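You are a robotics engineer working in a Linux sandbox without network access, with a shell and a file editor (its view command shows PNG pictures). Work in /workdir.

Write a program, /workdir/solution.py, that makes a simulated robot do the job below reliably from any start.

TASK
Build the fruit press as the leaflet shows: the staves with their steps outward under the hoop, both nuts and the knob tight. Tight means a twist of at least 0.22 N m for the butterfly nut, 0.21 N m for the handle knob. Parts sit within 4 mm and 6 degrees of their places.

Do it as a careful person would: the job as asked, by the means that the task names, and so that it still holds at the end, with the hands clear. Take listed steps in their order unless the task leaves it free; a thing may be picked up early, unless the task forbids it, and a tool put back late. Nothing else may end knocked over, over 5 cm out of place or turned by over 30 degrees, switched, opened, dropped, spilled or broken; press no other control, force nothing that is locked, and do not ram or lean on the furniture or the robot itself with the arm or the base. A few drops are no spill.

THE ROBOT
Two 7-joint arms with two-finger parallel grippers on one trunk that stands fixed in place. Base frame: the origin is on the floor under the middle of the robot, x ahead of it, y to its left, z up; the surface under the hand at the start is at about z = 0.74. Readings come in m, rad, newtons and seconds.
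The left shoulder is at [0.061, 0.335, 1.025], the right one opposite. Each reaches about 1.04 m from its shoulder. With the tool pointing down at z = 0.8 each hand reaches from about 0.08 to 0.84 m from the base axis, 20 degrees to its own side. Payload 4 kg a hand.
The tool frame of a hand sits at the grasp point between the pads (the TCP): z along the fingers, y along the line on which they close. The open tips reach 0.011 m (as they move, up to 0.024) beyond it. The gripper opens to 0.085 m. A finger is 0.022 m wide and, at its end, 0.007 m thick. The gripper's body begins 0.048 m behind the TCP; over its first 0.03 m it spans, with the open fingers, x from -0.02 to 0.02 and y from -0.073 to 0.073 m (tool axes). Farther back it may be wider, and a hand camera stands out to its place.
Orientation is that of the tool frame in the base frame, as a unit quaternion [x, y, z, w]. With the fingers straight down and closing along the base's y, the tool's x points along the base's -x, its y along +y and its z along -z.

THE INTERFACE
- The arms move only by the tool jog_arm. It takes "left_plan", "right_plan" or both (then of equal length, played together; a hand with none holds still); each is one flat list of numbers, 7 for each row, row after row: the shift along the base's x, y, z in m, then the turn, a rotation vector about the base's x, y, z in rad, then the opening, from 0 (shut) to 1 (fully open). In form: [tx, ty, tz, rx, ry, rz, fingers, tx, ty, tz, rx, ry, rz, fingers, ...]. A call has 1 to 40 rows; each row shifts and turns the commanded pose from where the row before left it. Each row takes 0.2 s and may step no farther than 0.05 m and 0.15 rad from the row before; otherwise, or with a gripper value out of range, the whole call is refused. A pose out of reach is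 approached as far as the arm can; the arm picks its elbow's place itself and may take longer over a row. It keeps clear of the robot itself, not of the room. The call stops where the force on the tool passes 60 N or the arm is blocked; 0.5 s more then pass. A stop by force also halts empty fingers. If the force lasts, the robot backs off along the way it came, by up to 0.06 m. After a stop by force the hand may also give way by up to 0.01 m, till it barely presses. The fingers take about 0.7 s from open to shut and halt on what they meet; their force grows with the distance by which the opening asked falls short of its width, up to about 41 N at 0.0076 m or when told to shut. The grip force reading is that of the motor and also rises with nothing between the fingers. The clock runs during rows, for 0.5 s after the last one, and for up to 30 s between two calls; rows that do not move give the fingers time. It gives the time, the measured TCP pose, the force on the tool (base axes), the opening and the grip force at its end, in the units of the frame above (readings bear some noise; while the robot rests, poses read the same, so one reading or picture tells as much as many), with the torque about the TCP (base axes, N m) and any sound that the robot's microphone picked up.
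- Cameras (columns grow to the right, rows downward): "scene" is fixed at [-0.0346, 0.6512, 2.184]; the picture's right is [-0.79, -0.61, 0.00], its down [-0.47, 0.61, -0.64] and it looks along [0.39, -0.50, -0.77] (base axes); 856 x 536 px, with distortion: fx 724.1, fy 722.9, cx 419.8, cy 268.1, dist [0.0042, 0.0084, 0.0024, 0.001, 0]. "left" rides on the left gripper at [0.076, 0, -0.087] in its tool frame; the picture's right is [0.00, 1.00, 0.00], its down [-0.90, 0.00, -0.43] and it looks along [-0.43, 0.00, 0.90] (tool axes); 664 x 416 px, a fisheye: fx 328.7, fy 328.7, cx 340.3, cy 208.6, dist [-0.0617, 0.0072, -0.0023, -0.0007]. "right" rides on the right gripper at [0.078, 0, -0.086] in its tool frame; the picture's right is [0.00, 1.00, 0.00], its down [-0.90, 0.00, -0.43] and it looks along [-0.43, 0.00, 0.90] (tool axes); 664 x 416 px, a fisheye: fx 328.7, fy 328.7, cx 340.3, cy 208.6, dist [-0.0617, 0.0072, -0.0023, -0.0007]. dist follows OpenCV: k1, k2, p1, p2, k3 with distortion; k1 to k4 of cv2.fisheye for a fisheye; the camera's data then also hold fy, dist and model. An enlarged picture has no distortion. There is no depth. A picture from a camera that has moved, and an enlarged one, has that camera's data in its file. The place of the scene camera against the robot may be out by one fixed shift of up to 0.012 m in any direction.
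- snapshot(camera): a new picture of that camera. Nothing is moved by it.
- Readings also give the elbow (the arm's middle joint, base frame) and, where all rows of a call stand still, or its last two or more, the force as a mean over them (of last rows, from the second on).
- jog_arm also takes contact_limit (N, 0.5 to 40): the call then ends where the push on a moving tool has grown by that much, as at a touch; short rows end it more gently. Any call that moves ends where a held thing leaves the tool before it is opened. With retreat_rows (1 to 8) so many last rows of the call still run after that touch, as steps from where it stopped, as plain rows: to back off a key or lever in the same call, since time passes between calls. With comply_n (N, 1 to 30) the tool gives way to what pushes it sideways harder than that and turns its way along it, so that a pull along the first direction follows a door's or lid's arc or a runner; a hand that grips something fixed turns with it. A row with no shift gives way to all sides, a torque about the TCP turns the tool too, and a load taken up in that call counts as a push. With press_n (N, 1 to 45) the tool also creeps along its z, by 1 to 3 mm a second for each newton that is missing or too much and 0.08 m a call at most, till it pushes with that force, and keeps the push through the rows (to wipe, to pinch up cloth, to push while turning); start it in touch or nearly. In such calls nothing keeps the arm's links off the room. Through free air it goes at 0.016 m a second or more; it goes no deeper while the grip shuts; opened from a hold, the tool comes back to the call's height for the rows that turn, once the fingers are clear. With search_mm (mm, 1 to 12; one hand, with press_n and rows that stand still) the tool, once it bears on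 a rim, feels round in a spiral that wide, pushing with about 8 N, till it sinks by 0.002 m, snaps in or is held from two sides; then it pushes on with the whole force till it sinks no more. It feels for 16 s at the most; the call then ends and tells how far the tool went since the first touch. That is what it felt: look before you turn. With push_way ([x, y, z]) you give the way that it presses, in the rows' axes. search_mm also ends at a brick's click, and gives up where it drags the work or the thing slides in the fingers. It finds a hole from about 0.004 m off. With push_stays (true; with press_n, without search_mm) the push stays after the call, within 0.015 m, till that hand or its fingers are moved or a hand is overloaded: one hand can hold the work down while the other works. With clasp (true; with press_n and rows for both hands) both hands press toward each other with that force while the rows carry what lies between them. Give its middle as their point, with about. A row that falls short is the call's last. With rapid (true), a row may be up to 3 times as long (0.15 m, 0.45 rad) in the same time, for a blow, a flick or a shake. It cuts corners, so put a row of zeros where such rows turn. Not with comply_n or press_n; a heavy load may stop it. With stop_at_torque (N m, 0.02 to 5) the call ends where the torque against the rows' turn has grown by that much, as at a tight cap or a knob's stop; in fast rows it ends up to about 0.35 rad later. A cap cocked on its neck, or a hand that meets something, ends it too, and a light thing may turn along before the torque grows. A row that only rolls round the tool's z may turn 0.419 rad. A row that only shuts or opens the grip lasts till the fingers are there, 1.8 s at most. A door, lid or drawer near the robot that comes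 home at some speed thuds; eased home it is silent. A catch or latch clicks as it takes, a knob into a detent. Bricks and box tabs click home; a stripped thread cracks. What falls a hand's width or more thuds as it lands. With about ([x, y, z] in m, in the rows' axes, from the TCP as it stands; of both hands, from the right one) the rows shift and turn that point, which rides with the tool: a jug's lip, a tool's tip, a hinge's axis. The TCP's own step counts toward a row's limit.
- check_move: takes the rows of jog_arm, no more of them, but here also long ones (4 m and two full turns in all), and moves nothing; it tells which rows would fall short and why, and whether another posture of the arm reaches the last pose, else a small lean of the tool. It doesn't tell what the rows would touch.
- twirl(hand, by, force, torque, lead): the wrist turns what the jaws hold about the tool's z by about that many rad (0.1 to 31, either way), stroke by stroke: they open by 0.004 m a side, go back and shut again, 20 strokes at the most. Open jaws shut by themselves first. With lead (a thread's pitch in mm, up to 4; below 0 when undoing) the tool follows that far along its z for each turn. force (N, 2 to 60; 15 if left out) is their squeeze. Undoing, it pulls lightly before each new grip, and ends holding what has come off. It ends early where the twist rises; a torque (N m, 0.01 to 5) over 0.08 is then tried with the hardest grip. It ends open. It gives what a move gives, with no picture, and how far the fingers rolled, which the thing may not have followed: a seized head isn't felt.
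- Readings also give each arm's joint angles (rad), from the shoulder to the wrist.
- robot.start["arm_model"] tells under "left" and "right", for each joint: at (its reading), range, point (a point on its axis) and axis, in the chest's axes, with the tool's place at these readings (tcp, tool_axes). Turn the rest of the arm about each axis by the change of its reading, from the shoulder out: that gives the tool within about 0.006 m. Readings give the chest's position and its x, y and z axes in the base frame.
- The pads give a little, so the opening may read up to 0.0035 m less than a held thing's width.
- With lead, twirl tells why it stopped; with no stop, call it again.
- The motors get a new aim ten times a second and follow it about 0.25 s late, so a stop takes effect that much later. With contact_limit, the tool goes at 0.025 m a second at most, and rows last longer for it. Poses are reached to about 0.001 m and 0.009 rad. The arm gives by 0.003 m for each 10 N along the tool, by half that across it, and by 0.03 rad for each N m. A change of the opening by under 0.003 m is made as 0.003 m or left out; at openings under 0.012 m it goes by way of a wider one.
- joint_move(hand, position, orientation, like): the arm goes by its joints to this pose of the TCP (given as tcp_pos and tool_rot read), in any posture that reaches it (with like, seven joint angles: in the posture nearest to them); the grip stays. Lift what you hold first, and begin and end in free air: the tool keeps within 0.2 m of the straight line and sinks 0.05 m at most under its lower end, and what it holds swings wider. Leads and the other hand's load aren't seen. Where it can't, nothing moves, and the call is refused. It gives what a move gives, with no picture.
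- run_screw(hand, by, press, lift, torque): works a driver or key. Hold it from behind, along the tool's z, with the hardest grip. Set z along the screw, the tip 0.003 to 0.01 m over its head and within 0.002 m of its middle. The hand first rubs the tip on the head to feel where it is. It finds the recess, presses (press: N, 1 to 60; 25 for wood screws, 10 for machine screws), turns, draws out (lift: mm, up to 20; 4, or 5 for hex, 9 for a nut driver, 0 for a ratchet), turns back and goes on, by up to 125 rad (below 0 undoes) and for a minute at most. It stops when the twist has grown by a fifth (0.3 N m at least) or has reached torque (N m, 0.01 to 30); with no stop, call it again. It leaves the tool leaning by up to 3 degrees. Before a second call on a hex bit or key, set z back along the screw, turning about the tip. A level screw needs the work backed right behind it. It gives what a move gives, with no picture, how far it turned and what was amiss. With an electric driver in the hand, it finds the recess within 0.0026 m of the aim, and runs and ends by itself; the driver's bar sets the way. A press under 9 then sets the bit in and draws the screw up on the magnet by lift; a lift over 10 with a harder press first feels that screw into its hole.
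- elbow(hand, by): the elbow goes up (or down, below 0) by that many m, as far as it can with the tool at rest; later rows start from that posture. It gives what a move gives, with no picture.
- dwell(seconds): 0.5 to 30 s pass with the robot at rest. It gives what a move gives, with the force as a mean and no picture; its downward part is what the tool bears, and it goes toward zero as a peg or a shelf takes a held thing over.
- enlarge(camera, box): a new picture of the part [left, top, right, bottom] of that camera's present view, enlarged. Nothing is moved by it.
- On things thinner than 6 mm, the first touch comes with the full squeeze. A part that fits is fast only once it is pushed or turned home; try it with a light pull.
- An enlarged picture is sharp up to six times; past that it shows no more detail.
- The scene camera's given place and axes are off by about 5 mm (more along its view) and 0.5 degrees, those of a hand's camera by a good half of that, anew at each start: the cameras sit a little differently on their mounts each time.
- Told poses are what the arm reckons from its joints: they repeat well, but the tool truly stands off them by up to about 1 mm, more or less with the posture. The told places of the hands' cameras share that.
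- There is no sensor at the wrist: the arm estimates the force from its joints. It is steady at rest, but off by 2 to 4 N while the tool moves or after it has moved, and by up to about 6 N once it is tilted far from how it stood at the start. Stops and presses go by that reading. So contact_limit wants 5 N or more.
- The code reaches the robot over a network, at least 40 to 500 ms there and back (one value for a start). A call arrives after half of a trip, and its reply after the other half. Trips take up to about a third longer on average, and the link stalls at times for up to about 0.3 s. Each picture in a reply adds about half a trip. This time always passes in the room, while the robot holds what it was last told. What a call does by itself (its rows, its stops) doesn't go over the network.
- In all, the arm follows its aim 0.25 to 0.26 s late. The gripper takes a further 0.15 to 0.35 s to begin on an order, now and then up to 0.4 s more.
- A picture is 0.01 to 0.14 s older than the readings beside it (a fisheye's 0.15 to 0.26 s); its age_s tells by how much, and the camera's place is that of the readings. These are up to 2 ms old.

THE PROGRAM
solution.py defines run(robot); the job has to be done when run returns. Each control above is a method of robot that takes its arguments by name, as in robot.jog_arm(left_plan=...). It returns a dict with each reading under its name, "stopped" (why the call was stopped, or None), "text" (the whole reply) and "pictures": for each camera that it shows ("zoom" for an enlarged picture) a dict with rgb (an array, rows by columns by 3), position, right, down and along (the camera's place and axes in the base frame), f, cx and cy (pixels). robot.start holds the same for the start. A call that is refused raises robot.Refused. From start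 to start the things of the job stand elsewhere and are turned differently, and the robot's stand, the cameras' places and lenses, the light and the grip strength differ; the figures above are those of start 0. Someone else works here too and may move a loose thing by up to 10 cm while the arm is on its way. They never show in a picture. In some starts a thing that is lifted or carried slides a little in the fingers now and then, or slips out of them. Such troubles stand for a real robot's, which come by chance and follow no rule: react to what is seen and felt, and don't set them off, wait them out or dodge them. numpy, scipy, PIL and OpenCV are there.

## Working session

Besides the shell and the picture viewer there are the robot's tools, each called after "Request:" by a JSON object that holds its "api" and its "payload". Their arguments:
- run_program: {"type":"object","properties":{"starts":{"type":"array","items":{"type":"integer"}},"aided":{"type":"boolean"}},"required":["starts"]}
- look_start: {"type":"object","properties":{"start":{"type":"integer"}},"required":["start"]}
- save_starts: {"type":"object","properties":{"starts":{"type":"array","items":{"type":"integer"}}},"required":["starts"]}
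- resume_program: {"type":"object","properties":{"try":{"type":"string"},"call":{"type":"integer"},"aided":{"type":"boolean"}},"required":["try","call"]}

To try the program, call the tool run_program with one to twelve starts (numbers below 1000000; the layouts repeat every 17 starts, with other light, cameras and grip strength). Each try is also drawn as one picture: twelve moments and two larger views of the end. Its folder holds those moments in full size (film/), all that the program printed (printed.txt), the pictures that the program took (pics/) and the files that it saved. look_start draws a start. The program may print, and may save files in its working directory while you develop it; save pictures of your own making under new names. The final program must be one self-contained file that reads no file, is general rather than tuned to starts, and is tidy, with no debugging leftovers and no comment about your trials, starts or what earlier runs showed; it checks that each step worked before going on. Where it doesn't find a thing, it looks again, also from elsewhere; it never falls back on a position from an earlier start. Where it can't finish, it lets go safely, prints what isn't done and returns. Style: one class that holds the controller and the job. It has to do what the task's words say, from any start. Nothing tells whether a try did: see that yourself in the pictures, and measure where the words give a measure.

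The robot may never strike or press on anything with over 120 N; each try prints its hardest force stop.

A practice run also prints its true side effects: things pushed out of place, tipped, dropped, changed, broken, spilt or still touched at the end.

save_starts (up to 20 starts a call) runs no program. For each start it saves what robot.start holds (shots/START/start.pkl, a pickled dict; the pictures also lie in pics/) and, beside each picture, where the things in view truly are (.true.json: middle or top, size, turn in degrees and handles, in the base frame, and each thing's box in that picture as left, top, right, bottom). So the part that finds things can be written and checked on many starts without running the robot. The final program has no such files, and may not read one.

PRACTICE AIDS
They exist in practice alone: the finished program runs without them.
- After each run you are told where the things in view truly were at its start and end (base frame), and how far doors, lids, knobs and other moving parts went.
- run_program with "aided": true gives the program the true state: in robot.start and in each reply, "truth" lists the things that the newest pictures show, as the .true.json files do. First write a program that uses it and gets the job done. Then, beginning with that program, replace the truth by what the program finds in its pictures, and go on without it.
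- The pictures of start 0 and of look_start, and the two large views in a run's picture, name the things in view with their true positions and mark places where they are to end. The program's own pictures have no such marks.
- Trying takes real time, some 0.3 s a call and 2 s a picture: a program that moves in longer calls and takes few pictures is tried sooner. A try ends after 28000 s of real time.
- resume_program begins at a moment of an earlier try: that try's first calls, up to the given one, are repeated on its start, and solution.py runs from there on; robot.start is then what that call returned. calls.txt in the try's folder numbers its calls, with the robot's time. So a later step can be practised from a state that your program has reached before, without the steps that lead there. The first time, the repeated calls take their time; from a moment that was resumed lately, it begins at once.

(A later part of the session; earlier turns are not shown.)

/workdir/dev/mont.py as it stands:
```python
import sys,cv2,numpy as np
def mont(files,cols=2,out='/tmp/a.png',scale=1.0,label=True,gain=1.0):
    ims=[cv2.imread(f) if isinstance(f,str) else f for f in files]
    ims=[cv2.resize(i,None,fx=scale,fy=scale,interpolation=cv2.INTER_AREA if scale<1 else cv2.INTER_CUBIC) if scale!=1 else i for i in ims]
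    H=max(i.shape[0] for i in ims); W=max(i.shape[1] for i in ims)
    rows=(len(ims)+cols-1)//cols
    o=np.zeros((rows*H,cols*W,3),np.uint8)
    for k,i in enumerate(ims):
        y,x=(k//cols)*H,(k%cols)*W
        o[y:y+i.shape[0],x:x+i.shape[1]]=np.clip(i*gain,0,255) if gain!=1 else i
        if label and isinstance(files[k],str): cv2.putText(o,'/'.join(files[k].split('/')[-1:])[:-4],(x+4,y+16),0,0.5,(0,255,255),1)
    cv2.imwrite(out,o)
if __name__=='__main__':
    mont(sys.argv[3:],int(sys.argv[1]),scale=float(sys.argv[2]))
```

```bash
cd /workdir; ls runs/043_start89 | grep -E "0(7[4-9]|8[0-6])"; python3 dev/mont.py 3 1.0 runs/043_start89/o07{4,5,9}.jpg runs/043_start89/o08{0,1,3}.jpg; sed -n 345,374p runs/043_start89/log.txt | cut -c1-200; grep -n "ENTRY =" -A3 src/b_shapes.py; grep -n -i "beam" src/b_shapes.py
```

```text
o074.jpg
o075.jpg
o076.jpg
o077.jpg
o078.jpg
o079.jpg
o080.jpg
o081.jpg
o082.jpg
o083.jpg
o084.jpg
o085.jpg
o086.jpg
v074.jpg
v074.pkl
v075.jpg
v075.pkl
v076.jpg
v076.pkl
v077.jpg
v077.pkl
v078.jpg
v078.pkl
v079.jpg
v079.pkl
v080.jpg
v080.pkl
v081.jpg
v081.pkl
v082.jpg
v082.pkl
v083.jpg
v083.pkl
v084.jpg
v084.pkl
v085.jpg
v085.pkl
v086.jpg
v086.pkl
#236 t484 jog_a r n7  [0.417, 0.2151, 0.8655] F [-1.2, -1.2, 0.0] w 0.0317 q 0.8 1.0 -0.5 0.9 0.4 1.3 0.0 el 1.24 
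    v71 fit hoop+0 ag 0.65 n 176 d [ 0.8  0.2 -0.   0.  -0.  14.9]
#238 t486 jog_a r n6  [0.4173, 0.2149, 0.8017] F [1.5, -0.5, 0.4] w 0.0317 q 0.8 1.1 -0.5 0.9 0.5 1.2 0.0 el 1.22 
    v72 fit hoop+0 ag 0.60 n 165 d [ 0.1  1.3  0.2  0.  -0.  -0.7]
#240 t489 jog_a r n3 {'contact_limit': 12} [0.4163, 0.2138, 0.7668] F [0.4, -1.6, 0.1] w 0.0317 q 0.8 1.1 -0.5 1.0 0.5 1.1 0.0 el 1.2 
#241 t491 jog_a r n1  [0.4162, 0.2135, 0.7665] F [1.3, -0.7, 0.8] w 0.0139 q 0.8 1.1 -0.5 1.0 0.5 1.1 0.0 el 1.21 
#242 t492 jog_a r n2  [0.4166, 0.2134, 0.7849] F [0.9, 0.9, -2.0] w 0.0139 q 0.8 1.1 -0.5 0.9 0.5 1.2 0.0 el 1.21 
#243 t496 jog_a r n16  [0.4927, -0.0166, 0.9584] F [-0.1, -1.2, -1.7] w 0.0139 q 0.3 0.7 -0.6 1.3 0.4 1.3 0.5 el 1.35 
    v73 fit basin+10 ag 0.57 n 2189 d [-1.1  1.7  0.3  0.3 -0.2  3.4]
    v73 fit hoop+0 ag 0.43 n 155 d [-0.3  0.1 -0.2 -0.7  0.4  2.4]
    v73 fit hoop+0 ag 0.83 n 151 d [-0.5 -0.1 -5.8  0.1 30.7 -0.6]
#245 t499 jog_a r n7  [0.492, -0.0145, 0.8842] F [-1.6, -2.0, -1.9] w 0.0139 q 0.3 0.8 -0.6 1.4 0.5 1.1 0.4 el 1.33 
    v74 fit basin+10 ag 0.66 n 1897 d [-0.1 -0.5  1.2 -0.  -0.2 -1.8]
    v74 fit hoop+0 ag 0.91 n 151 d [-0.  -0.   0.  -0.3 -0.3  0.6]
    v74 fit hoop+0 ag 0.83 n 151 d [ 0.1 -0.  -0.3 -0.4 -3.9  0.6]
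    align [ 0.2  0.3  8.6 -0.   0.   2.5]
#247 t500 jog_a r n2  [0.4918, -0.0134, 0.8751] F [-2.8, -2.1, -0.9] w 0.0139 q 0.3 0.8 -0.6 1.4 0.5 1.1 0.4 el 1.32 
#248 t502 jog_a r n2  [0.4924, -0.0146, 0.8757] F [-3.1, -1.4, -1.2] w 0.0139 q 0.3 0.8 -0.6 1.4 0.5 1.1 0.4 el 1.32 
#249 t503 jog_a r n2  [0.4917, -0.0138, 0.8751] F [-2.7, -1.2, -1.5] w 0.0139 q 0.3 0.8 -0.6 1.4 0.5 1.1 0.4 el 1.32 
#250 t506 jog_a r n11 {'contact_limit': 14} [0.4922, -0.0134, 0.8555] F [0.1, -1.0, -0.4] w 0.0139 q 0.3 0.8 -0.6 1.4 0.5 1.1 0.4 el 1.32 STOP in row 10 (right hand): limit was asked; the commanded po
    gap hoop 6.7
#251 t523 jog_a r n3 {'press_n': 14, 'search_mm': 5, 'push_way': [0, 0, -1]} [0.4895, -0.0093, 0.8556] F [-0.4, -5.4, 3.3] w 0.0139 q 0.3 0.8 -0.6 1.4 0.5 1.1 0.4 el 1.32 
      TEXT right joints allow a turn about the tool's z of: [4.538, -2.967] | the right tool went since the first touch: [-0.0024, 0.0037, 0.0001]
    gap hoop 5.8
#252 t525 jog_a r n1  [0.4897, -0.0093, 0.8556] F [0.0, -1.7, -1.3] w 0.0257 q 0.3 0.8 -0.6 1.4 0.5 1.1 0.4 el 1.32 
#253 t527 jog_a r n5  [0.4892, -0.0067, 0.894] F [-1.9, 0.8, -0.8] w 0.0257 q 0.3 0.8 -0.6 1.4 0.4 1.2 0.4 el 1.33 
    v75 fit basin+11 ag 0.52 n 1992 d [ 0.7  0.1  0.4  0.2 -0.1  0.6]
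    v75 fit hoop+0 ag 0.44 n 169 d [-0.5  0.2  0.1  1.1  1.7  1.6]
    v75 fit hoop+0 ag 0.50 n 169 d [  1.5   0.    2.4   0.4  -4.8 -29.3]
    FIT beam right 1.07
280:ENTRY = {"stave": 18.8 * MM, "hoop": 23 * MM, "beam": 38.3 * MM, "nut": 16.3 * MM, "handle": 24 * MM, "knob": 12 * MM}
281-
282-# For each thing: the colour by which it is sought, and the headings that are tried, in degrees.
283-LOOKS = {"leaflet": ("paper", range(-30, 31, 3)), "basin": ("red", range(0, 360, 6)),
41:def beam_model():
42:    """The beam along x, with the press plate below it and the screw above."""
75:SHAPES = {"basin": basin_model(), "stave": stave_model(), "hoop": hoop_model(), "beam": beam_model(),
242:    "beam": [grasp((26 * np.cos(flip * DEG), 0, 52), flip, tilt, 9, 32) for flip in FLIPS for tilt in TILTS],
270:         ("the beam", "beam", [pose(z=100 * MM, rz=end) for end in BOTH_ENDS]),
280:ENTRY = {"stave": 18.8 * MM, "hoop": 23 * MM, "beam": 38.3 * MM, "nut": 16.3 * MM, "handle": 24 * MM, "knob": 12 * MM}
284:         "beam": ("wood", range(0, 180, 5)), "rack": ("wood", range(0, 180, 5)), "stave": ("wood", range(0, 360, 6)),
```

View /tmp/a.png

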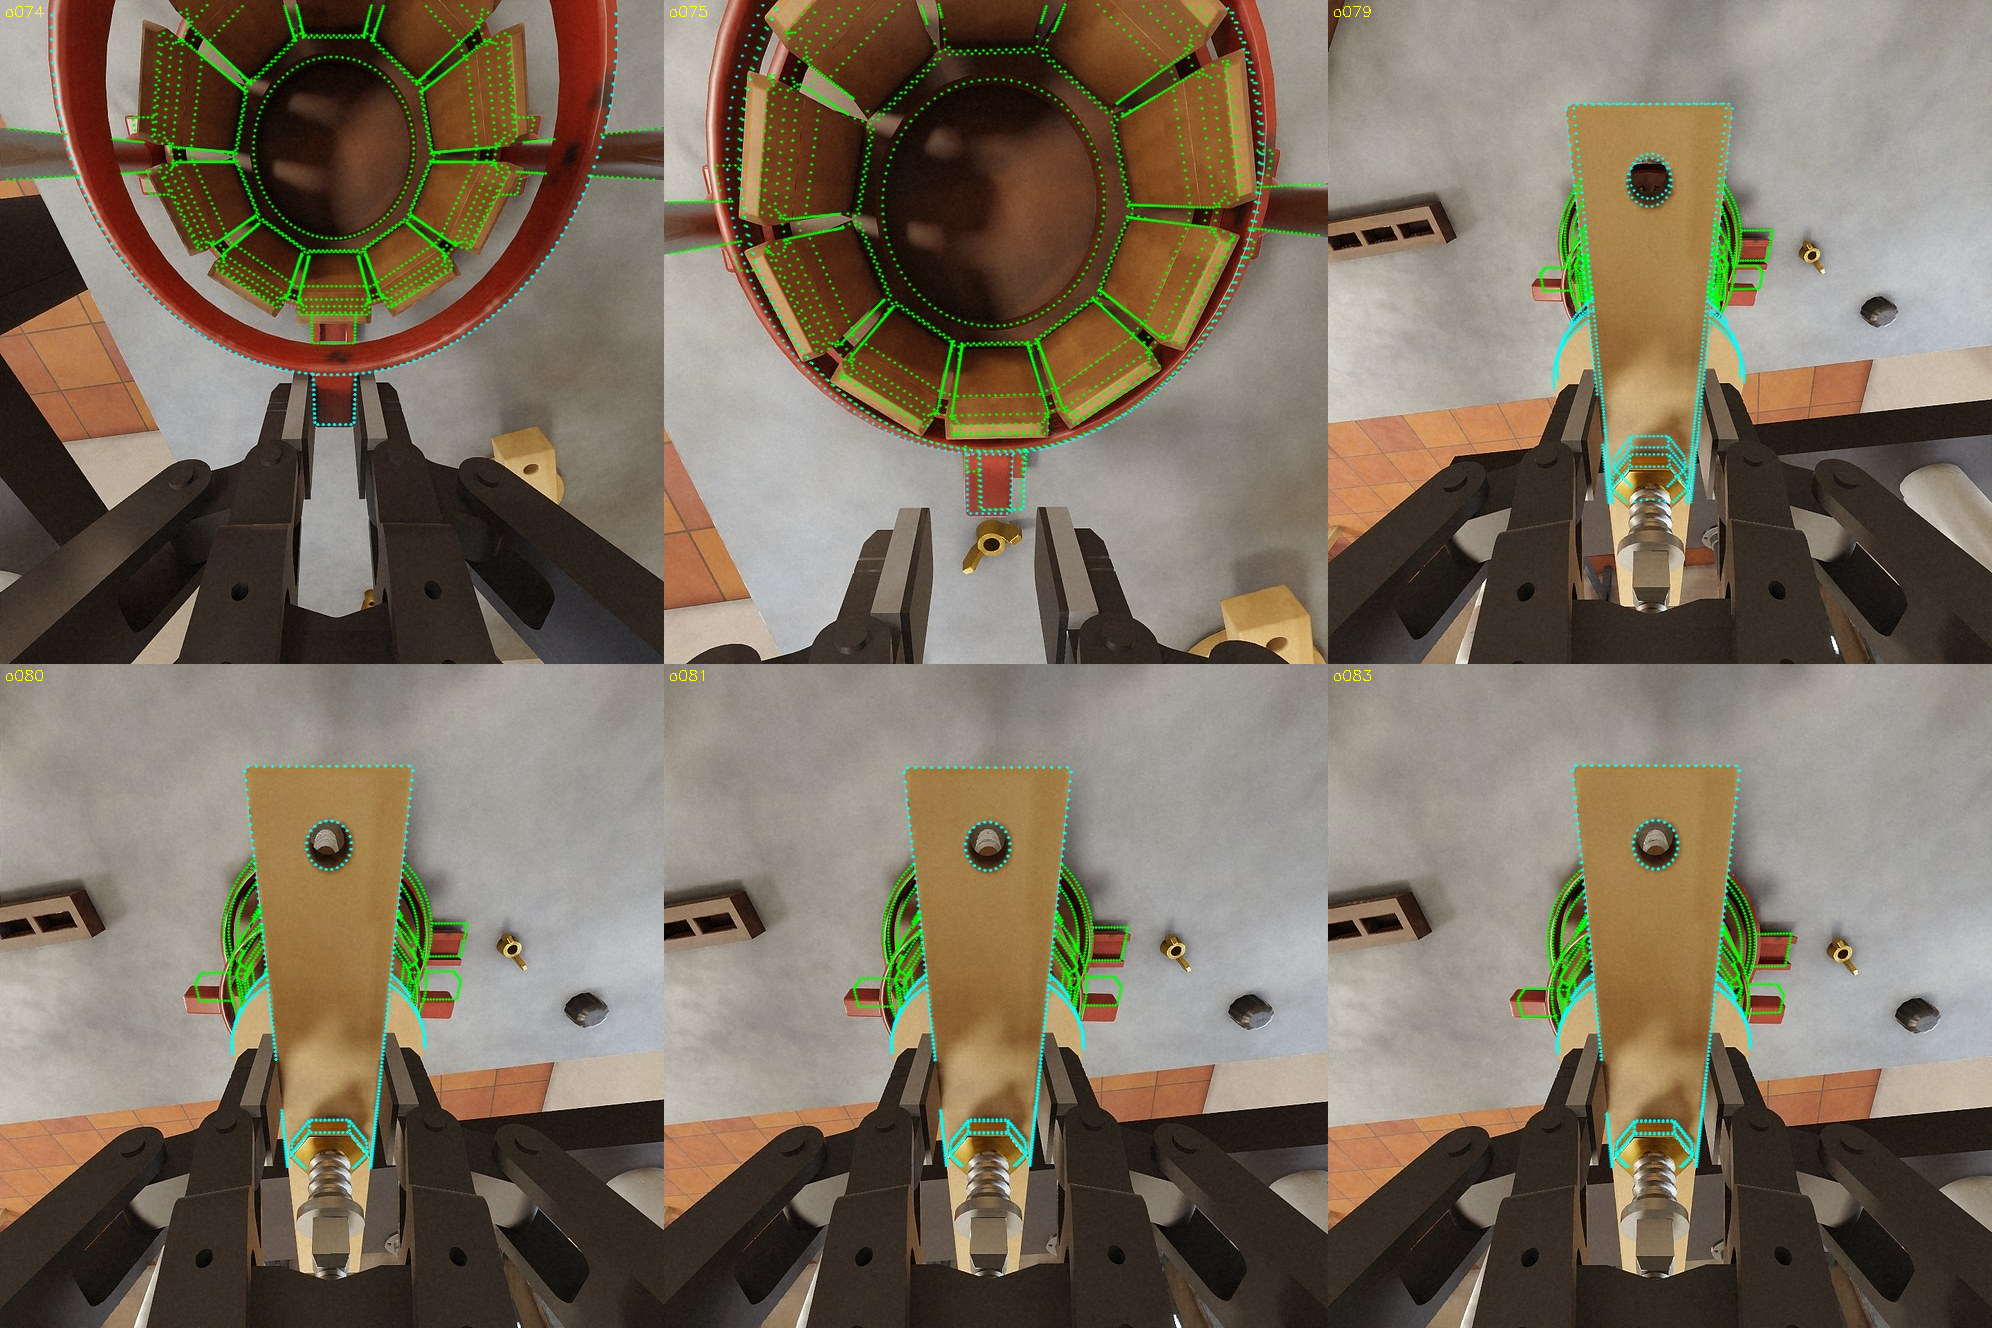

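```bash
cd /workdir; for d in runs/040_* runs/043_*; do echo -n "$d: "; grep -h "gap hoop" $d/log.txt | tr -d '\n'; echo -n " | "; grep -h "gap beam" $d/log.txt | tr -d '\n'; echo; done; cat dev/off.py; cat dev/st.py
```

```text
runs/040_start52:     gap hoop 0.9 |     gap beam 0.3
runs/040_start56:     gap hoop 0.5 |     gap beam -0.9
runs/040_start63:     gap hoop 0.1 |     gap beam -0.9
runs/040_start64:     gap hoop 0.7 |     gap beam -0.7
runs/040_start65:     gap hoop 0.5 |     gap beam -0.5
runs/040_start66:     gap hoop 0.6 |     gap beam 0.0
runs/040_start67:     gap hoop 0.5 |     gap beam -0.2
runs/040_start68:     gap hoop 1.0 |     gap beam -1.1
runs/040_start69:     gap hoop 0.2 |     gap beam -0.5
runs/040_start70:     gap hoop 1.1 |     gap beam -0.5
runs/040_start71:     gap hoop 0.9 |     gap beam -0.3
runs/040_start72:     gap hoop 0.9 |     gap beam -0.2
runs/043_start134:     gap hoop 1.7 |     gap beam -1.2
runs/043_start135:     gap hoop 0.3 |     gap beam 37.7    gap beam -0.1
runs/043_start85:     gap hoop 1.6 |     gap beam -0.1
runs/043_start86:     gap hoop 0.8 |     gap beam -0.8
runs/043_start87:     gap hoop 0.6 |     gap beam -0.9
runs/043_start88:     gap hoop 0.9 |     gap beam -0.4
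runs/043_start89:     gap hoop 6.7    gap hoop 5.8 |     gap beam 45.5    gap beam 27.0    gap beam 36.7    gap beam 37.2    gap beam 39.0
runs/043_start90:     gap hoop 0.8 |     gap beam -0.9
runs/043_start91:     gap hoop 0.7 |     gap beam -0.8
runs/043_start92:     gap hoop 0.7 |     gap beam -0.5
runs/043_start93:     gap hoop 0.8 |     gap beam -0.3
runs/043_start94:     gap hoop 0.2 |     gap beam -0.4
import sys,pickle,time,glob
exec(''.join(open(f).read() for f in sorted(glob.glob('/workdir/src/[a-c]_*.py'))))
from mont import mont
from layouts import truth
def pic(path):
    p=pickle.load(open(path+'.pkl','rb')); p['rgb']=cv2.imread(path+'.png')[:,:,::-1]; return p
def view_of(path,mount=NOMINAL_MOUNT):
    p=pic(path); v=make_view(p,mount,p.get('width',FULL_WIDTH)); v.rgb=p['rgb']; return v
def draw(v,sets,scale=1):
    im=cv2.resize(np.ascontiguousarray(v.rgb[:,:,::-1]),None,fx=scale,fy=scale)
    for (b,bl),col in zip(sets,[(0,255,0),(255,255,0),(255,0,255)]*9):
        for u in project(v,visible_edges(v,b,bl)[0]): cv2.circle(im,tuple(np.round(((u+.5)*scale-.5)*16).astype(int)),10,col,-1,cv2.LINE_AA,4)
    return im
PADS=pads_model()
def calib(d):
    mount=NOMINAL_MOUNT
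    for names,lim in((('f',),(.007,.007,.007,.008,.008,.008)),(('f','fa','fb'),(.002,.002,.002,.01,.01,.01))):
        vs=[view_of(d+n,mount) for n in names]
        for v in vs: v.camera=mount
        m,sc=fit_edges(vs,[(PADS,np.eye(4))],lambda v:[],mount,lim); mount=inv(m)@mount
    return mount,sc
def load(run,n):
    """view n of a dev run, with .things {name:(parent,place,where)}"""
    d=sorted(glob.glob(f'/workdir/runs/{run:03d}_*'))[0] if isinstance(run,int) else run
    p=pickle.load(open(f'{d}/v{n:03d}.pkl','rb')); p['rgb']=cv2.imread(f'{d}/v{n:03d}.jpg')[:,:,::-1]
    v=make_view(p,p['mount'],p['width']); v.rgb=p['rgb']; v.things=p['things']; v.hand=p['hand']; v.mount=p['mount']; return v
np.set_printoptions(suppress=True,linewidth=200,precision=2)
from sim import *
def state(run, call, cls=Dry):
    b = cls(Fake()); S = pickle.load(open(f'/workdir/runs/{run}/states.pkl','rb'))
    st = pickle.loads(S[call if call > 0 else max(S)]); th = st.pop("things"); b.__dict__.update(st)
    for n, d in th.items(): b.things[n].__dict__.update(d)
    return b
def why(b, thing):
    place = b.where(thing); obstacles = np.vstack((b.bulk(b.others([thing])), apply(place, thing.shape.bulk)))
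    for hand, grip in itertools.product(HANDS, GRASPS[thing.kind]):
        tool = place @ grip.place; tilt = np.arccos(-tool[2,2]) / DEG
        if tilt < 60 and np.isfinite(strain(hand, tool)):
            g = gripper_model(round(grip.width + b.GAP, 3))
            print(hand, 'w', grip.width, 'tilt', round(tilt), 'gtilt', round(np.arccos(-grip.place[2,2]) / DEG), 'at', np.round(grip.place[:3,3]*1000), 'strain', round(strain(hand, tool), 2), 'sight', round((tool @ NOMINAL_MOUNT)[2, 2], 2), 'low', round((apply(tool, g.bulk)[:, 2].min() - TABLE) * 1000, 1), 'appr', b.approachable(hand, tool, grip.width + b.GAP, obstacles))
```

```bash
cd /workdir; sed -n 1,110p src/b_shapes.py; sed -n 225,288p src/b_shapes.py
```

```text
# ---------------------------------------------------------------- the parts

POST = 98.1
SLOT_ANGLES = (18 + 36 * np.arange(10)) * DEG
BOTH_ENDS = (0, np.pi)


def basin_model():
    """The posts stand on its x axis and the spout points along -y."""
    pieces = [lathe([(81.8, 0), (86, 24)], "red", corners=96),
              lathe([(82, 5), (82, 24)], corners=96, hole=True, rims=[1]),
              lathe([(74.2, 5), (74.2, 27.8)], corners=96, rims=[1], sides=False, solid=False),
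              lathe([(41.8, 5), (41.8, 27.8)], hole=True, rims=[1]),
              box(-15, 15, -117, -84, 8, 16, "red", rims=[1], sides=False)]
    for angle in SLOT_ANGLES:
        pieces.append(loft([rectangle(49.92, 61.23, -14.13, 14.13, 26.3), rectangle(48.75, 62.4, -15.3, 15.3, 27.8)],
                           hole=True, turn=angle))
    for end in BOTH_ENDS:
        pieces += [box(80, 112, -20, 20, 0, 5, "red", rims=[1], sides=False, turn=end),
                   lathe([(11, 4), (11, 26)], "red", POST, 16, rims=[], sides=False, turn=end),
                   lathe([(6.9, 26), (6.9, 140)], None, POST, 24, rims=[1], turn=end),
                   lathe([(4, 140), (4, 177.3), (3.2, 178.3)], None, POST, 24, rims=[2], turn=end)]
    return model(pieces, 2.5)


def stave_model():
    """Its step faces +y."""
    top = [rectangle(-14, 14, -5.5, 0.9, 79), rectangle(-14, 14, -5.5, 0.9, 95), rectangle(-11.4, 11.4, -5.5, -3, 102)]
    return model([box(-14, 14, -5.5, 5.5, 0, 79, "wood"), loft(top, "wood", rims=[1, 2])], 2)


def hoop_model():
    """Its lugs lie on the y axis."""
    pieces = [lathe([(62.1, 0), (62.1, 15.5)], corners=96, solid=False, rounded=True),
              lathe([(59.1, 0), (59.1, 15.5)], corners=96, hole=True, rounded=True)]
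    pieces += [box(-6.8, 6.8, 62, 83.8, 0.5, 14, "red", rounded=True, turn=end) for end in BOTH_ENDS]
    pieces += [box(59.5, 61.3, -8, 8, 0.3, 15.2, "red", rims=[], sides=False, turn=k * 15 * DEG) for k in range(24)]
    return model(pieces, 2)


def beam_model():
    """The beam along x, with the press plate below it and the screw above."""
    pieces = [box(-112, 112, -16, 16, 40, 62, "wood"),
              lathe([(46, 0), (46, 14)], "wood"),
              lathe([(13.4, 62), (13.4, 67)], corners=6, turn=30 * DEG),
              lathe([(6, 67), (6, 85.5)], corners=16, rims=[], sides=False),
              lathe([(10, 85.5), (10, 88.7)], corners=32),
              box(-5, 5, -5, 5, 88.7, 98),
              lathe([(4, 100), (4, 111.3), (3.2, 112.3)], corners=24, rims=[2])]
    pieces += [lathe([(4.76, 40), (4.76, 62)], None, POST, 24, hole=True, rims=[1], turn=end) for end in BOTH_ENDS]
    return model(pieces, 1.5)


def handle_model():
    pieces = [lathe([(13, 0), (13, 12)], "red", corners=32), box(-5.1, 5.1, -5.1, 5.1, 0, 12, hole=True, rims=[1])]
    for end in BOTH_ENDS:
        pieces += [lathe([(6, 0), (8.9, 3), (8.9, 9), (6, 12)], "red", 58.2, 24, rims=[1, 2, 3], turn=end),
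                   box(10, 58, -5.8, 5.8, 2.5, 9.3, "red", turn=end)]
    return model(pieces, 1)


def nut_model():
    wing = [(7, 3), (12.6, 3.7), (18.8, 12), (18.8, 20), (12.7, 20), (7, 10.7)]
    pieces = [lathe([(9, 0), (7.5, 10.7)], "brass", corners=32),
              lathe([(4.4, 0), (4.4, 10.7)], corners=24, hole=True, rims=[1])]
    return model(pieces + [plate(wing, -1.8, 1.8, "brass", turn=end) for end in BOTH_ENDS], 0.7)


def knob_model():
    flutes = 1 + 0.028 * np.cos(np.arange(48) * np.pi / 2)
    profile = [(14.95, 0), (14.95, 15), (14.07, 18.3), (9, 21.4)]
    return model([loft([circle(radius * flutes, z) for radius, z in profile], "black", rims=[0, 2, 3])], 1)


SHAPES = {"basin": basin_model(), "stave": stave_model(), "hoop": hoop_model(), "beam": beam_model(),
          "handle": handle_model(), "nut": nut_model(), "knob": knob_model(),
          "rack": model([box(-94, 94, -17, 17, 0, 19, "wood")]),
          "leaflet": model([plate([(0, 0), (175, 0), (141, 265)], -211, 211, "paper")], 10)}


# ---------------------------------------------------------------- the robot

HANDS = ("left", "right")
SIDE = {"left": 1, "right": -1}
SHOULDER = {hand: np.array([0.061, 0.335 * SIDE[hand], 1.025]) for hand in HANDS}
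UPPER_ARM, FOREARM, WRIST_TO_TCP = 0.4208, 0.3143, 0.3095
FULL_WIDTH = 0.0852
NOMINAL_MOUNT = pose_of_axes((0.0764, 0, -0.0863), (0, 1, 0), (-0.9026, 0, -0.4305), (-0.4305, 0, 0.9026))


def tip_reach(width):
    """How far the fingertips stand beyond the TCP at this opening."""
    return (11 + 57.15 * (np.cos(np.arcsin(width / (114.3 * MM) - 0.1)) - 0.764)) * MM


@functools.lru_cache(maxsize=256)
def gripper_model(width, whole=True):
    """The fingers at this opening, in the tool frame; whole adds the wrist and what it carries."""
    half, tip = width / MM / 2, tip_reach(width) / MM
    root = tip - 37.4
    pieces = [loft([rectangle(-20, 20, -45, 45, -98), rectangle(-20, 20, -45, 45, -80),
                    rectangle(-20, 20, -12, 12, -47)])]
    for end in BOTH_ENDS:
        pieces += [loft([rectangle(-x, x, half, half + 6.6, z) for x, z in ((11, root), (11, tip - 3), (8, tip))],
                        turn=end),
                   box(-8, 8, half + 6.6, half + 15.5, root, tip - 7, turn=end),
                   loft([rectangle(-19.5, 19.5, 6, 19, -72), rectangle(-19.5, 19.5, half, half + 13, root)], turn=end),
                   loft([rectangle(-14, 14, 40, 70, -75), rectangle(-14, 14, half, half + 31, root)], turn=end)]
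    if whole:
        pieces += [lathe([(40, -300), (40, -96)], corners=12), box(38, 102, -14, 14, -118, -80),

def wing_grasp(yaw, tilt):
    """A grasp for a nut on its side, whose lower wing lies so flat that only the pads' lowest corner reaches it."""
    grip = grasp((0, 0, 16), yaw, tilt, 6.7 + 5.7 * abs(np.sin(2 * tilt * DEG)), 37.4, False, 0.5)
    grip.place = grip.place @ pose(6.3 * MM * np.sign(tilt) * np.clip((98 - abs(tilt)) / 15, -1, 1))
    return grip


TILTS = (0, 6, -6, 12, -12, 18, -18, 25, -25)
FLIPS = (0, 180)
GRASPS = {
    "stave": [grasp((0, -2.3, 91.5), flip, tilt, 10.5, 6.4) for flip in FLIPS for tilt in TILTS]
    + [grasp((0, -1, 88), 90 + flip, tilt, 10.5, 28, False, 0.5) for flip in FLIPS for tilt in TILTS]
    + [grip for height in (12, 35, 62, 85) for grip in fallen_grasps(height, [90], 3, 28)]
    + fallen_grasps(62, [0], 9, 11),
    "hoop": [grasp((0, 75.5 * end, 7.5), -90 * end + flip, tilt, 5.5, 13.6, not flip)
             for end in (1, -1) for flip in FLIPS for tilt in TILTS],
    "beam": [grasp((26 * np.cos(flip * DEG), 0, 52), flip, tilt, 9, 32) for flip in FLIPS for tilt in TILTS],
    "handle": [grasp((0, 0, 6.5), flip + yaw, tilt, 4.5, 26, cost=abs(yaw) / 10)
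               for flip in FLIPS for yaw in (0, 20, -20) for tilt in TILTS],
    "nut": [grasp((0, 0, 16), 90 + flip, tilt, 7, 37.6, not tilt) for flip in FLIPS for tilt in TILTS]
    + [grasp((0, 0, 6), flip, tilt, 3, 17, False, 0.5) for flip in FLIPS for tilt in TILTS]
    + [wing_grasp(yaw + flip, sign * tilt)
       for yaw in (77, 90, 103) for flip in FLIPS for sign in (1, -1) for tilt in (45, 55, 70, 85, 98, 115)],
    "knob": [grasp((0, 0, 9), yaw, tilt, 6, 29.7, not tilt) for yaw in range(15, 360, 30) for tilt in TILTS]
    + fallen_grasps(9, range(15, 180, 30), 6, 29.7),
    "basin": [grasp((63.2 * np.cos(yaw * DEG), 63.2 * np.sin(yaw * DEG), 18), yaw + 90 + flip, 0, 7, 45.6)
              for yaw in range(0, 360, 10) for flip in FLIPS],
}

# A nut runs down its stud by the tips of its wings; round its hub, the pads' edges can drive the wings hard.
HUB_GRASPS = [grasp((0, 0, 6), flip, 0, 3, 17) for flip in FLIPS]

SLOTS = [pose(rz=angle) @ pose(55.57 * MM, 0, 9 * MM, rz=-90 * DEG) for angle in SLOT_ANGLES]
RACK_SLOTS = [pose(36 * MM * k, 0, 5 * MM) for k in range(-2, 3)]
UPRIGHT, LEANING, LYING = ([pose(rx=angle * DEG) for angle in angles] for angles in ((0,), (28, -28), (90, -90)))
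ANY_WAY = np.arange(0, 360, 15) * DEG

# The knob is too round for its outline to tell how it lies, so every way of resting on two lobes is tried.
ON_LOBES = [pose(rz=yaw) @ LYING[0] @ pose(rz=15 * DEG) for yaw in ANY_WAY]

# The leaflet's steps: what is done, with which kind of part, and every way it may sit, in the basin's frame.
STEPS = (("the five staves away from the spout", "stave", SLOTS[:5]),
         ("the five staves on the spout's side", "stave", SLOTS[5:]),
         ("the hoop", "hoop", [pose(z=88 * MM, rz=end) for end in BOTH_ENDS]),
         ("the beam", "beam", [pose(z=100 * MM, rz=end) for end in BOTH_ENDS]),
         ("the butterfly nuts", "nut", [pose(x * MM, 0, 162 * MM, rz=yaw) for x in (POST, -POST) for yaw in ANY_WAY]),
         ("the handle", "handle", [pose(z=188.5 * MM, rz=end) for end in BOTH_ENDS]),
         ("the knob", "knob", [pose(z=200.3 * MM, rz=yaw) for yaw in ANY_WAY[::2]]))

THREADED, REVERSIBLE = ("nut", "knob"), ("hoop", "handle")
PITCH, THREAD_LENGTH = 1.25 * MM, 7.3 * MM
TWIST, TWIST_WHEN_SLIPPING = 0.45, 0.33

# For each part: the height above its seat at which it begins to engage.
ENTRY = {"stave": 18.8 * MM, "hoop": 23 * MM, "beam": 38.3 * MM, "nut": 16.3 * MM, "handle": 24 * MM, "knob": 12 * MM}

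# For each thing: the colour by which it is sought, and the headings that are tried, in degrees.
LOOKS = {"leaflet": ("paper", range(-30, 31, 3)), "basin": ("red", range(0, 360, 6)),
         "beam": ("wood", range(0, 180, 5)), "rack": ("wood", range(0, 180, 5)), "stave": ("wood", range(0, 360, 6)),
         "hoop": ("red", range(0, 180, 6)), "handle": ("red", range(0, 180, 6)),
         "nut": ("brass", range(0, 180, 10)), "knob": ("black", (0, 15))}
```

```bash
cd /workdir; sed -n 1,175p src/c_pictures.py
```

```text
# ---------------------------------------------------------------- pictures

def make_view(picture, mount, width):
    """A picture with its camera's true pose and the features in which edges and colours are sought."""
    told = pose_of_axes(picture["position"], picture["right"], picture["down"], picture["along"])
    tool = told @ inv(NOMINAL_MOUNT)
    red, green, blue = cv2.split(np.log(cv2.GaussianBlur(picture["rgb"].astype(np.float32), (0, 0), 0.8) + 20))
    return Record(tool=tool, camera=tool @ mount, width=width, f=picture["f"], centre=(picture["cx"], picture["cy"]),
                  fisheye=picture["dist"][:4] if picture.get("model") == "fisheye" else None,
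                  features=np.dstack(((red + green + blue) / 3, 1.5 * (red - green), 1.5 * (green - blue))))


def project(view, points):
    """Pixels of points that are given in the base frame."""
    local = apply(inv(view.camera), points)
    if view.fisheye is None:
        scale = 1 / np.maximum(local[:, 2], 1e-4)
    else:
        radius = np.maximum(np.hypot(local[:, 0], local[:, 1]), 1e-9)
        angle = np.arctan2(radius, local[:, 2])
        scale = angle * np.polyval([*view.fisheye[::-1], 1], np.minimum(angle, 1.3) ** 2) / radius
    return local[:, :2] * scale[:, None] * view.f + view.centre


def in_picture(view, pixels):
    inside = ((pixels > 4) & (pixels < np.array(view.features.shape[1::-1]) - 5)).all(1)
    return inside if view.fisheye is None else inside & (norm(pixels - view.centre, axis=1) < 0.94 * view.f)


def visible_edges(view, bodies, blockers):
    """Points and tangents of those edges of the bodies that the camera sees. A body is a model and its pose."""
    eye = view.camera[:3, 3]
    points, tangents = [], []
    for shape, place in bodies:
        facing = np.einsum("ijk,ik->ij", shape.normals, unit(apply(inv(place), eye) - shape.points))
        seen = np.where(shape.smooth, facing.prod(1) < 0, facing.max(1) > 0.02)
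        points.append(apply(place, shape.points[seen]))
        tangents.append(shape.tangents[seen] @ place[:3, :3].T)
    points, tangents = np.vstack(points), np.vstack(tangents)
    keep = in_picture(view, project(view, points)) & (norm(np.cross(tangents, unit(points - eye)), axis=1) > 0.25)
    for shape, place in bodies + blockers:
        keep[keep] = ~hidden(shape, apply(inv(place), points[keep]), apply(inv(place), eye))
    return points[keep], tangents[keep]


def edge_strengths(view, points, tangents, frame, span):
    """The picture's contrast within span pixels across each edge, and how the edge shifts as the frame moves."""
    pixels = project(view, points)
    along = unit(project(view, points + 1e-4 * tangents) - pixels)
    across = along[:, ::-1] * (-1, 1)
    axes = frame[:3, :3].T
    motions = [*axes, *(np.cross(axis, points - frame[:3, 3]) for axis in axes)]
    shifts = np.column_stack([((project(view, points + 1e-5 * motion) - pixels) * across).sum(1) / 1e-5
                              for motion in motions])
    line = pixels[:, None] + np.arange(-span - 1, span + 2)[:, None] * across[:, None]
    values = sum(cv2.remap(view.features, (line + side * along[:, None]).astype(np.float32), None, cv2.INTER_LINEAR,
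                           borderMode=cv2.BORDER_REPLICATE) for side in (-2, 0, 2)) / 3
    return norm(values[:, 2:] - values[:, :-2], axis=2), shifts


def ridges(strengths):
    """The strengths with all but their clear local maxima set to zero."""
    inner = strengths[:, 1:-1]
    peaks = (inner >= strengths[:, :-2]) & (inner > strengths[:, 2:]) & (inner > 0.03)
    return np.pad(inner * peaks, ((0, 0), (1, 1)))


def telling_edges(shifts, limits):
    """Indices of 400 edge points, drawn so that every way of moving is witnessed by equally many."""
    travel = shifts * limits
    leverage = np.cumsum((travel @ inv(travel.T @ travel + len(travel) * np.eye(6)) * travel).sum(1))
    return np.searchsorted(leverage, (np.arange(400) + 0.5) / 400 * leverage[-1])


def vote(strengths, shifts, limits, tolerance):
    """The motion, within the limits, that brings most edges onto contrast."""
    span = strengths.shape[1] // 2
    travel = limits * np.percentile(np.abs(shifts), 80, axis=0)
    step = max(1.5, tolerance, travel.max() / 15)
    counts = (travel / step).astype(int) * (travel >= np.sort(travel)[-3])
    motions = grid(*(np.linspace(-limit, limit, 2 * count + 1) * (count > 0) for limit, count in zip(limits, counts)))
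    reward = np.minimum(ridges(strengths) / 0.15, 1)
    reward = np.max([np.roll(reward, k, 1) * np.exp(-0.5 * (k / step) ** 2) for k in range(-8, 9)], axis=0)
    columns = (motions.astype(np.float32) @ shifts.T.astype(np.float32) + span + 0.5).astype(np.int32)
    total = reward[np.arange(len(shifts)), np.clip(columns, 0, 2 * span)].mean(1)
    return motions[np.argmax(total - 0.02 * ((motions / limits) ** 2).sum(1))]


def nearest_edges(strengths):
    """Offset, in pixels, and weight of the most likely edge on each line."""
    span = strengths.shape[1] // 2
    offsets = np.arange(-span, span + 1)
    peaks = ridges(strengths)
    best = np.clip(np.argmax(np.sqrt(peaks) * np.exp(-1.4 * (offsets / span) ** 2), axis=1), 1, 2 * span - 1)
    rows = np.arange(len(best))
    before, top, after = (strengths[rows, best + k] for k in (-1, 0, 1))
    fraction = np.clip(0.5 * (before - after) / np.minimum(before - 2 * top + after, -1e-9), -0.5, 0.5)
    return offsets[best] + fraction, np.minimum(peaks[rows, best] / 0.15, 1)


def fit_edges(views, bodies, blockers, frame, limits):
    """Moves bodies as one, by about the limits along and round the frame's axes at most, to match the views.

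    Returns that motion, in the base frame, and the share of the visible edges that the pictures bear out.
    """
    limits = np.array(limits, float)
    motion = np.zeros(6)
    for stage, reach in enumerate((None, 5, 3.4, 2.5, 2.5)):
        if stage < 2:
            begun = frame @ pose(*motion) @ inv(frame)
            moved = [(shape, begun @ place) for shape, place in bodies]
            sights = [(view, *visible_edges(view, moved, blockers(view))) for view in views]
            sights = [sight for sight in sights if len(sight[1]) > 20]
            if not sights:
                return np.eye(4), 0.0
            tolerance = max(1.2, *(0.3 * MM * view.f / norm(points - view.camera[:3, 3], axis=1).mean()
                                   for view, points, _ in sights))
        if stage == 0:
            farthest = max(np.abs(edge_strengths(*sight, frame, 1)[1] * limits).sum(1).max() for sight in sights)
            reach = min(110, 8 + farthest) / tolerance
        now = frame @ pose(*motion)
        since = now @ inv(frame) @ inv(begun)
        found = [edge_strengths(view, apply(since, points), tangents, now, round(reach * tolerance))
                 for view, points, tangents in sights]
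        strengths, shifts = (np.vstack(part) for part in zip(*found))
        telling = telling_edges(shifts, limits)
        if stage == 0:
            motion = vote(strengths[telling], shifts[telling], limits, tolerance)
            continue
        offsets, weights = nearest_edges(strengths)
        prior, step = (6 * tolerance / limits) ** 2, np.zeros(6)
        for _ in range(6):
            trust = weights / (1 + ((offsets - shifts @ step) / (reach * tolerance / 4)) ** 2) ** 1.5
            step = np.linalg.solve(shifts.T @ (shifts * trust[:, None]) + np.diag(prior),
                                   shifts.T @ (trust * offsets) - prior * motion)
        motion = numbers(pose(*motion) @ pose(*step))
    agreed = (weights > 0) & (np.abs(offsets - shifts @ step) < tolerance)
    return frame @ pose(*motion) @ inv(frame), agreed[telling].mean()


# ---------------------------------------------------------------- maps of the table

TABLE = 0.74
CELL = 2 * MM
MAP_X, MAP_Y = np.arange(0.2, 1.0, CELL), np.arange(-0.72, 0.64, CELL)
LEVELS = (4 * MM, 10 * MM, 50 * MM)


def stands(place):
    """Whether a thing at this place stands upright on the table."""
    return place[2, 2] > np.cos(3 * DEG) and abs(place[2, 3] - TABLE) < 4 * MM


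def settled(place):
    """Where a part that is let go at this place comes to rest: one that leans only a little rights itself."""
    return pose(*place[:2, 3], TABLE, rz=heading(place[:3, 0])) if place[2, 2] > 0.8 else place


def outline_mask(view, bodies, margin):
    """The pixels that the bodies cover, widened by a margin."""
    mask = np.zeros(view.features.shape[:2], np.uint8)
    for shape, place in bodies:
        for solid in shape.solids:
            corners = solid.corners
            if len(corners) <= 12:
                corners = np.vstack([(corners[:, None] * share + corners * (1 - share)).reshape(-1, 3)
                                     for share in (0, 0.25, 0.5)])
            pixels = project(view, apply(place, corners))
            cv2.fillConvexPoly(mask, cv2.convexHull(pixels.round().astype(np.int32)), 1)
    return cv2.dilate(mask, np.ones((2 * margin + 1, 2 * margin + 1), np.uint8)) > 0


def add_maps(view):
    """Gives a wide view its colour pictures, and the pixel and weight of every map cell at each level."""
    shape = len(MAP_X), len(MAP_Y)
```

```bash
cd /workdir; ls runs/043_start89/film; python3 dev/mont.py 3 1.0 runs/043_start89/o07{3,4,5}.jpg runs/043_start90/$(grep -B3 "FIT beam" runs/043_start90/log.txt | head -1 | sed -E 's/ *v([0-9]+).*/o0\1.jpg/') runs/043_start89/v07{4,5}.jpg
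```

```text
00_0s.png
01_43s.png
02_95s.png
03_155s.png
04_223s.png
05_318s.png
06_446s.png
07_630s.png
08_827s.png
09_1022s.png
10_1195s.png
11_1380s.png
```

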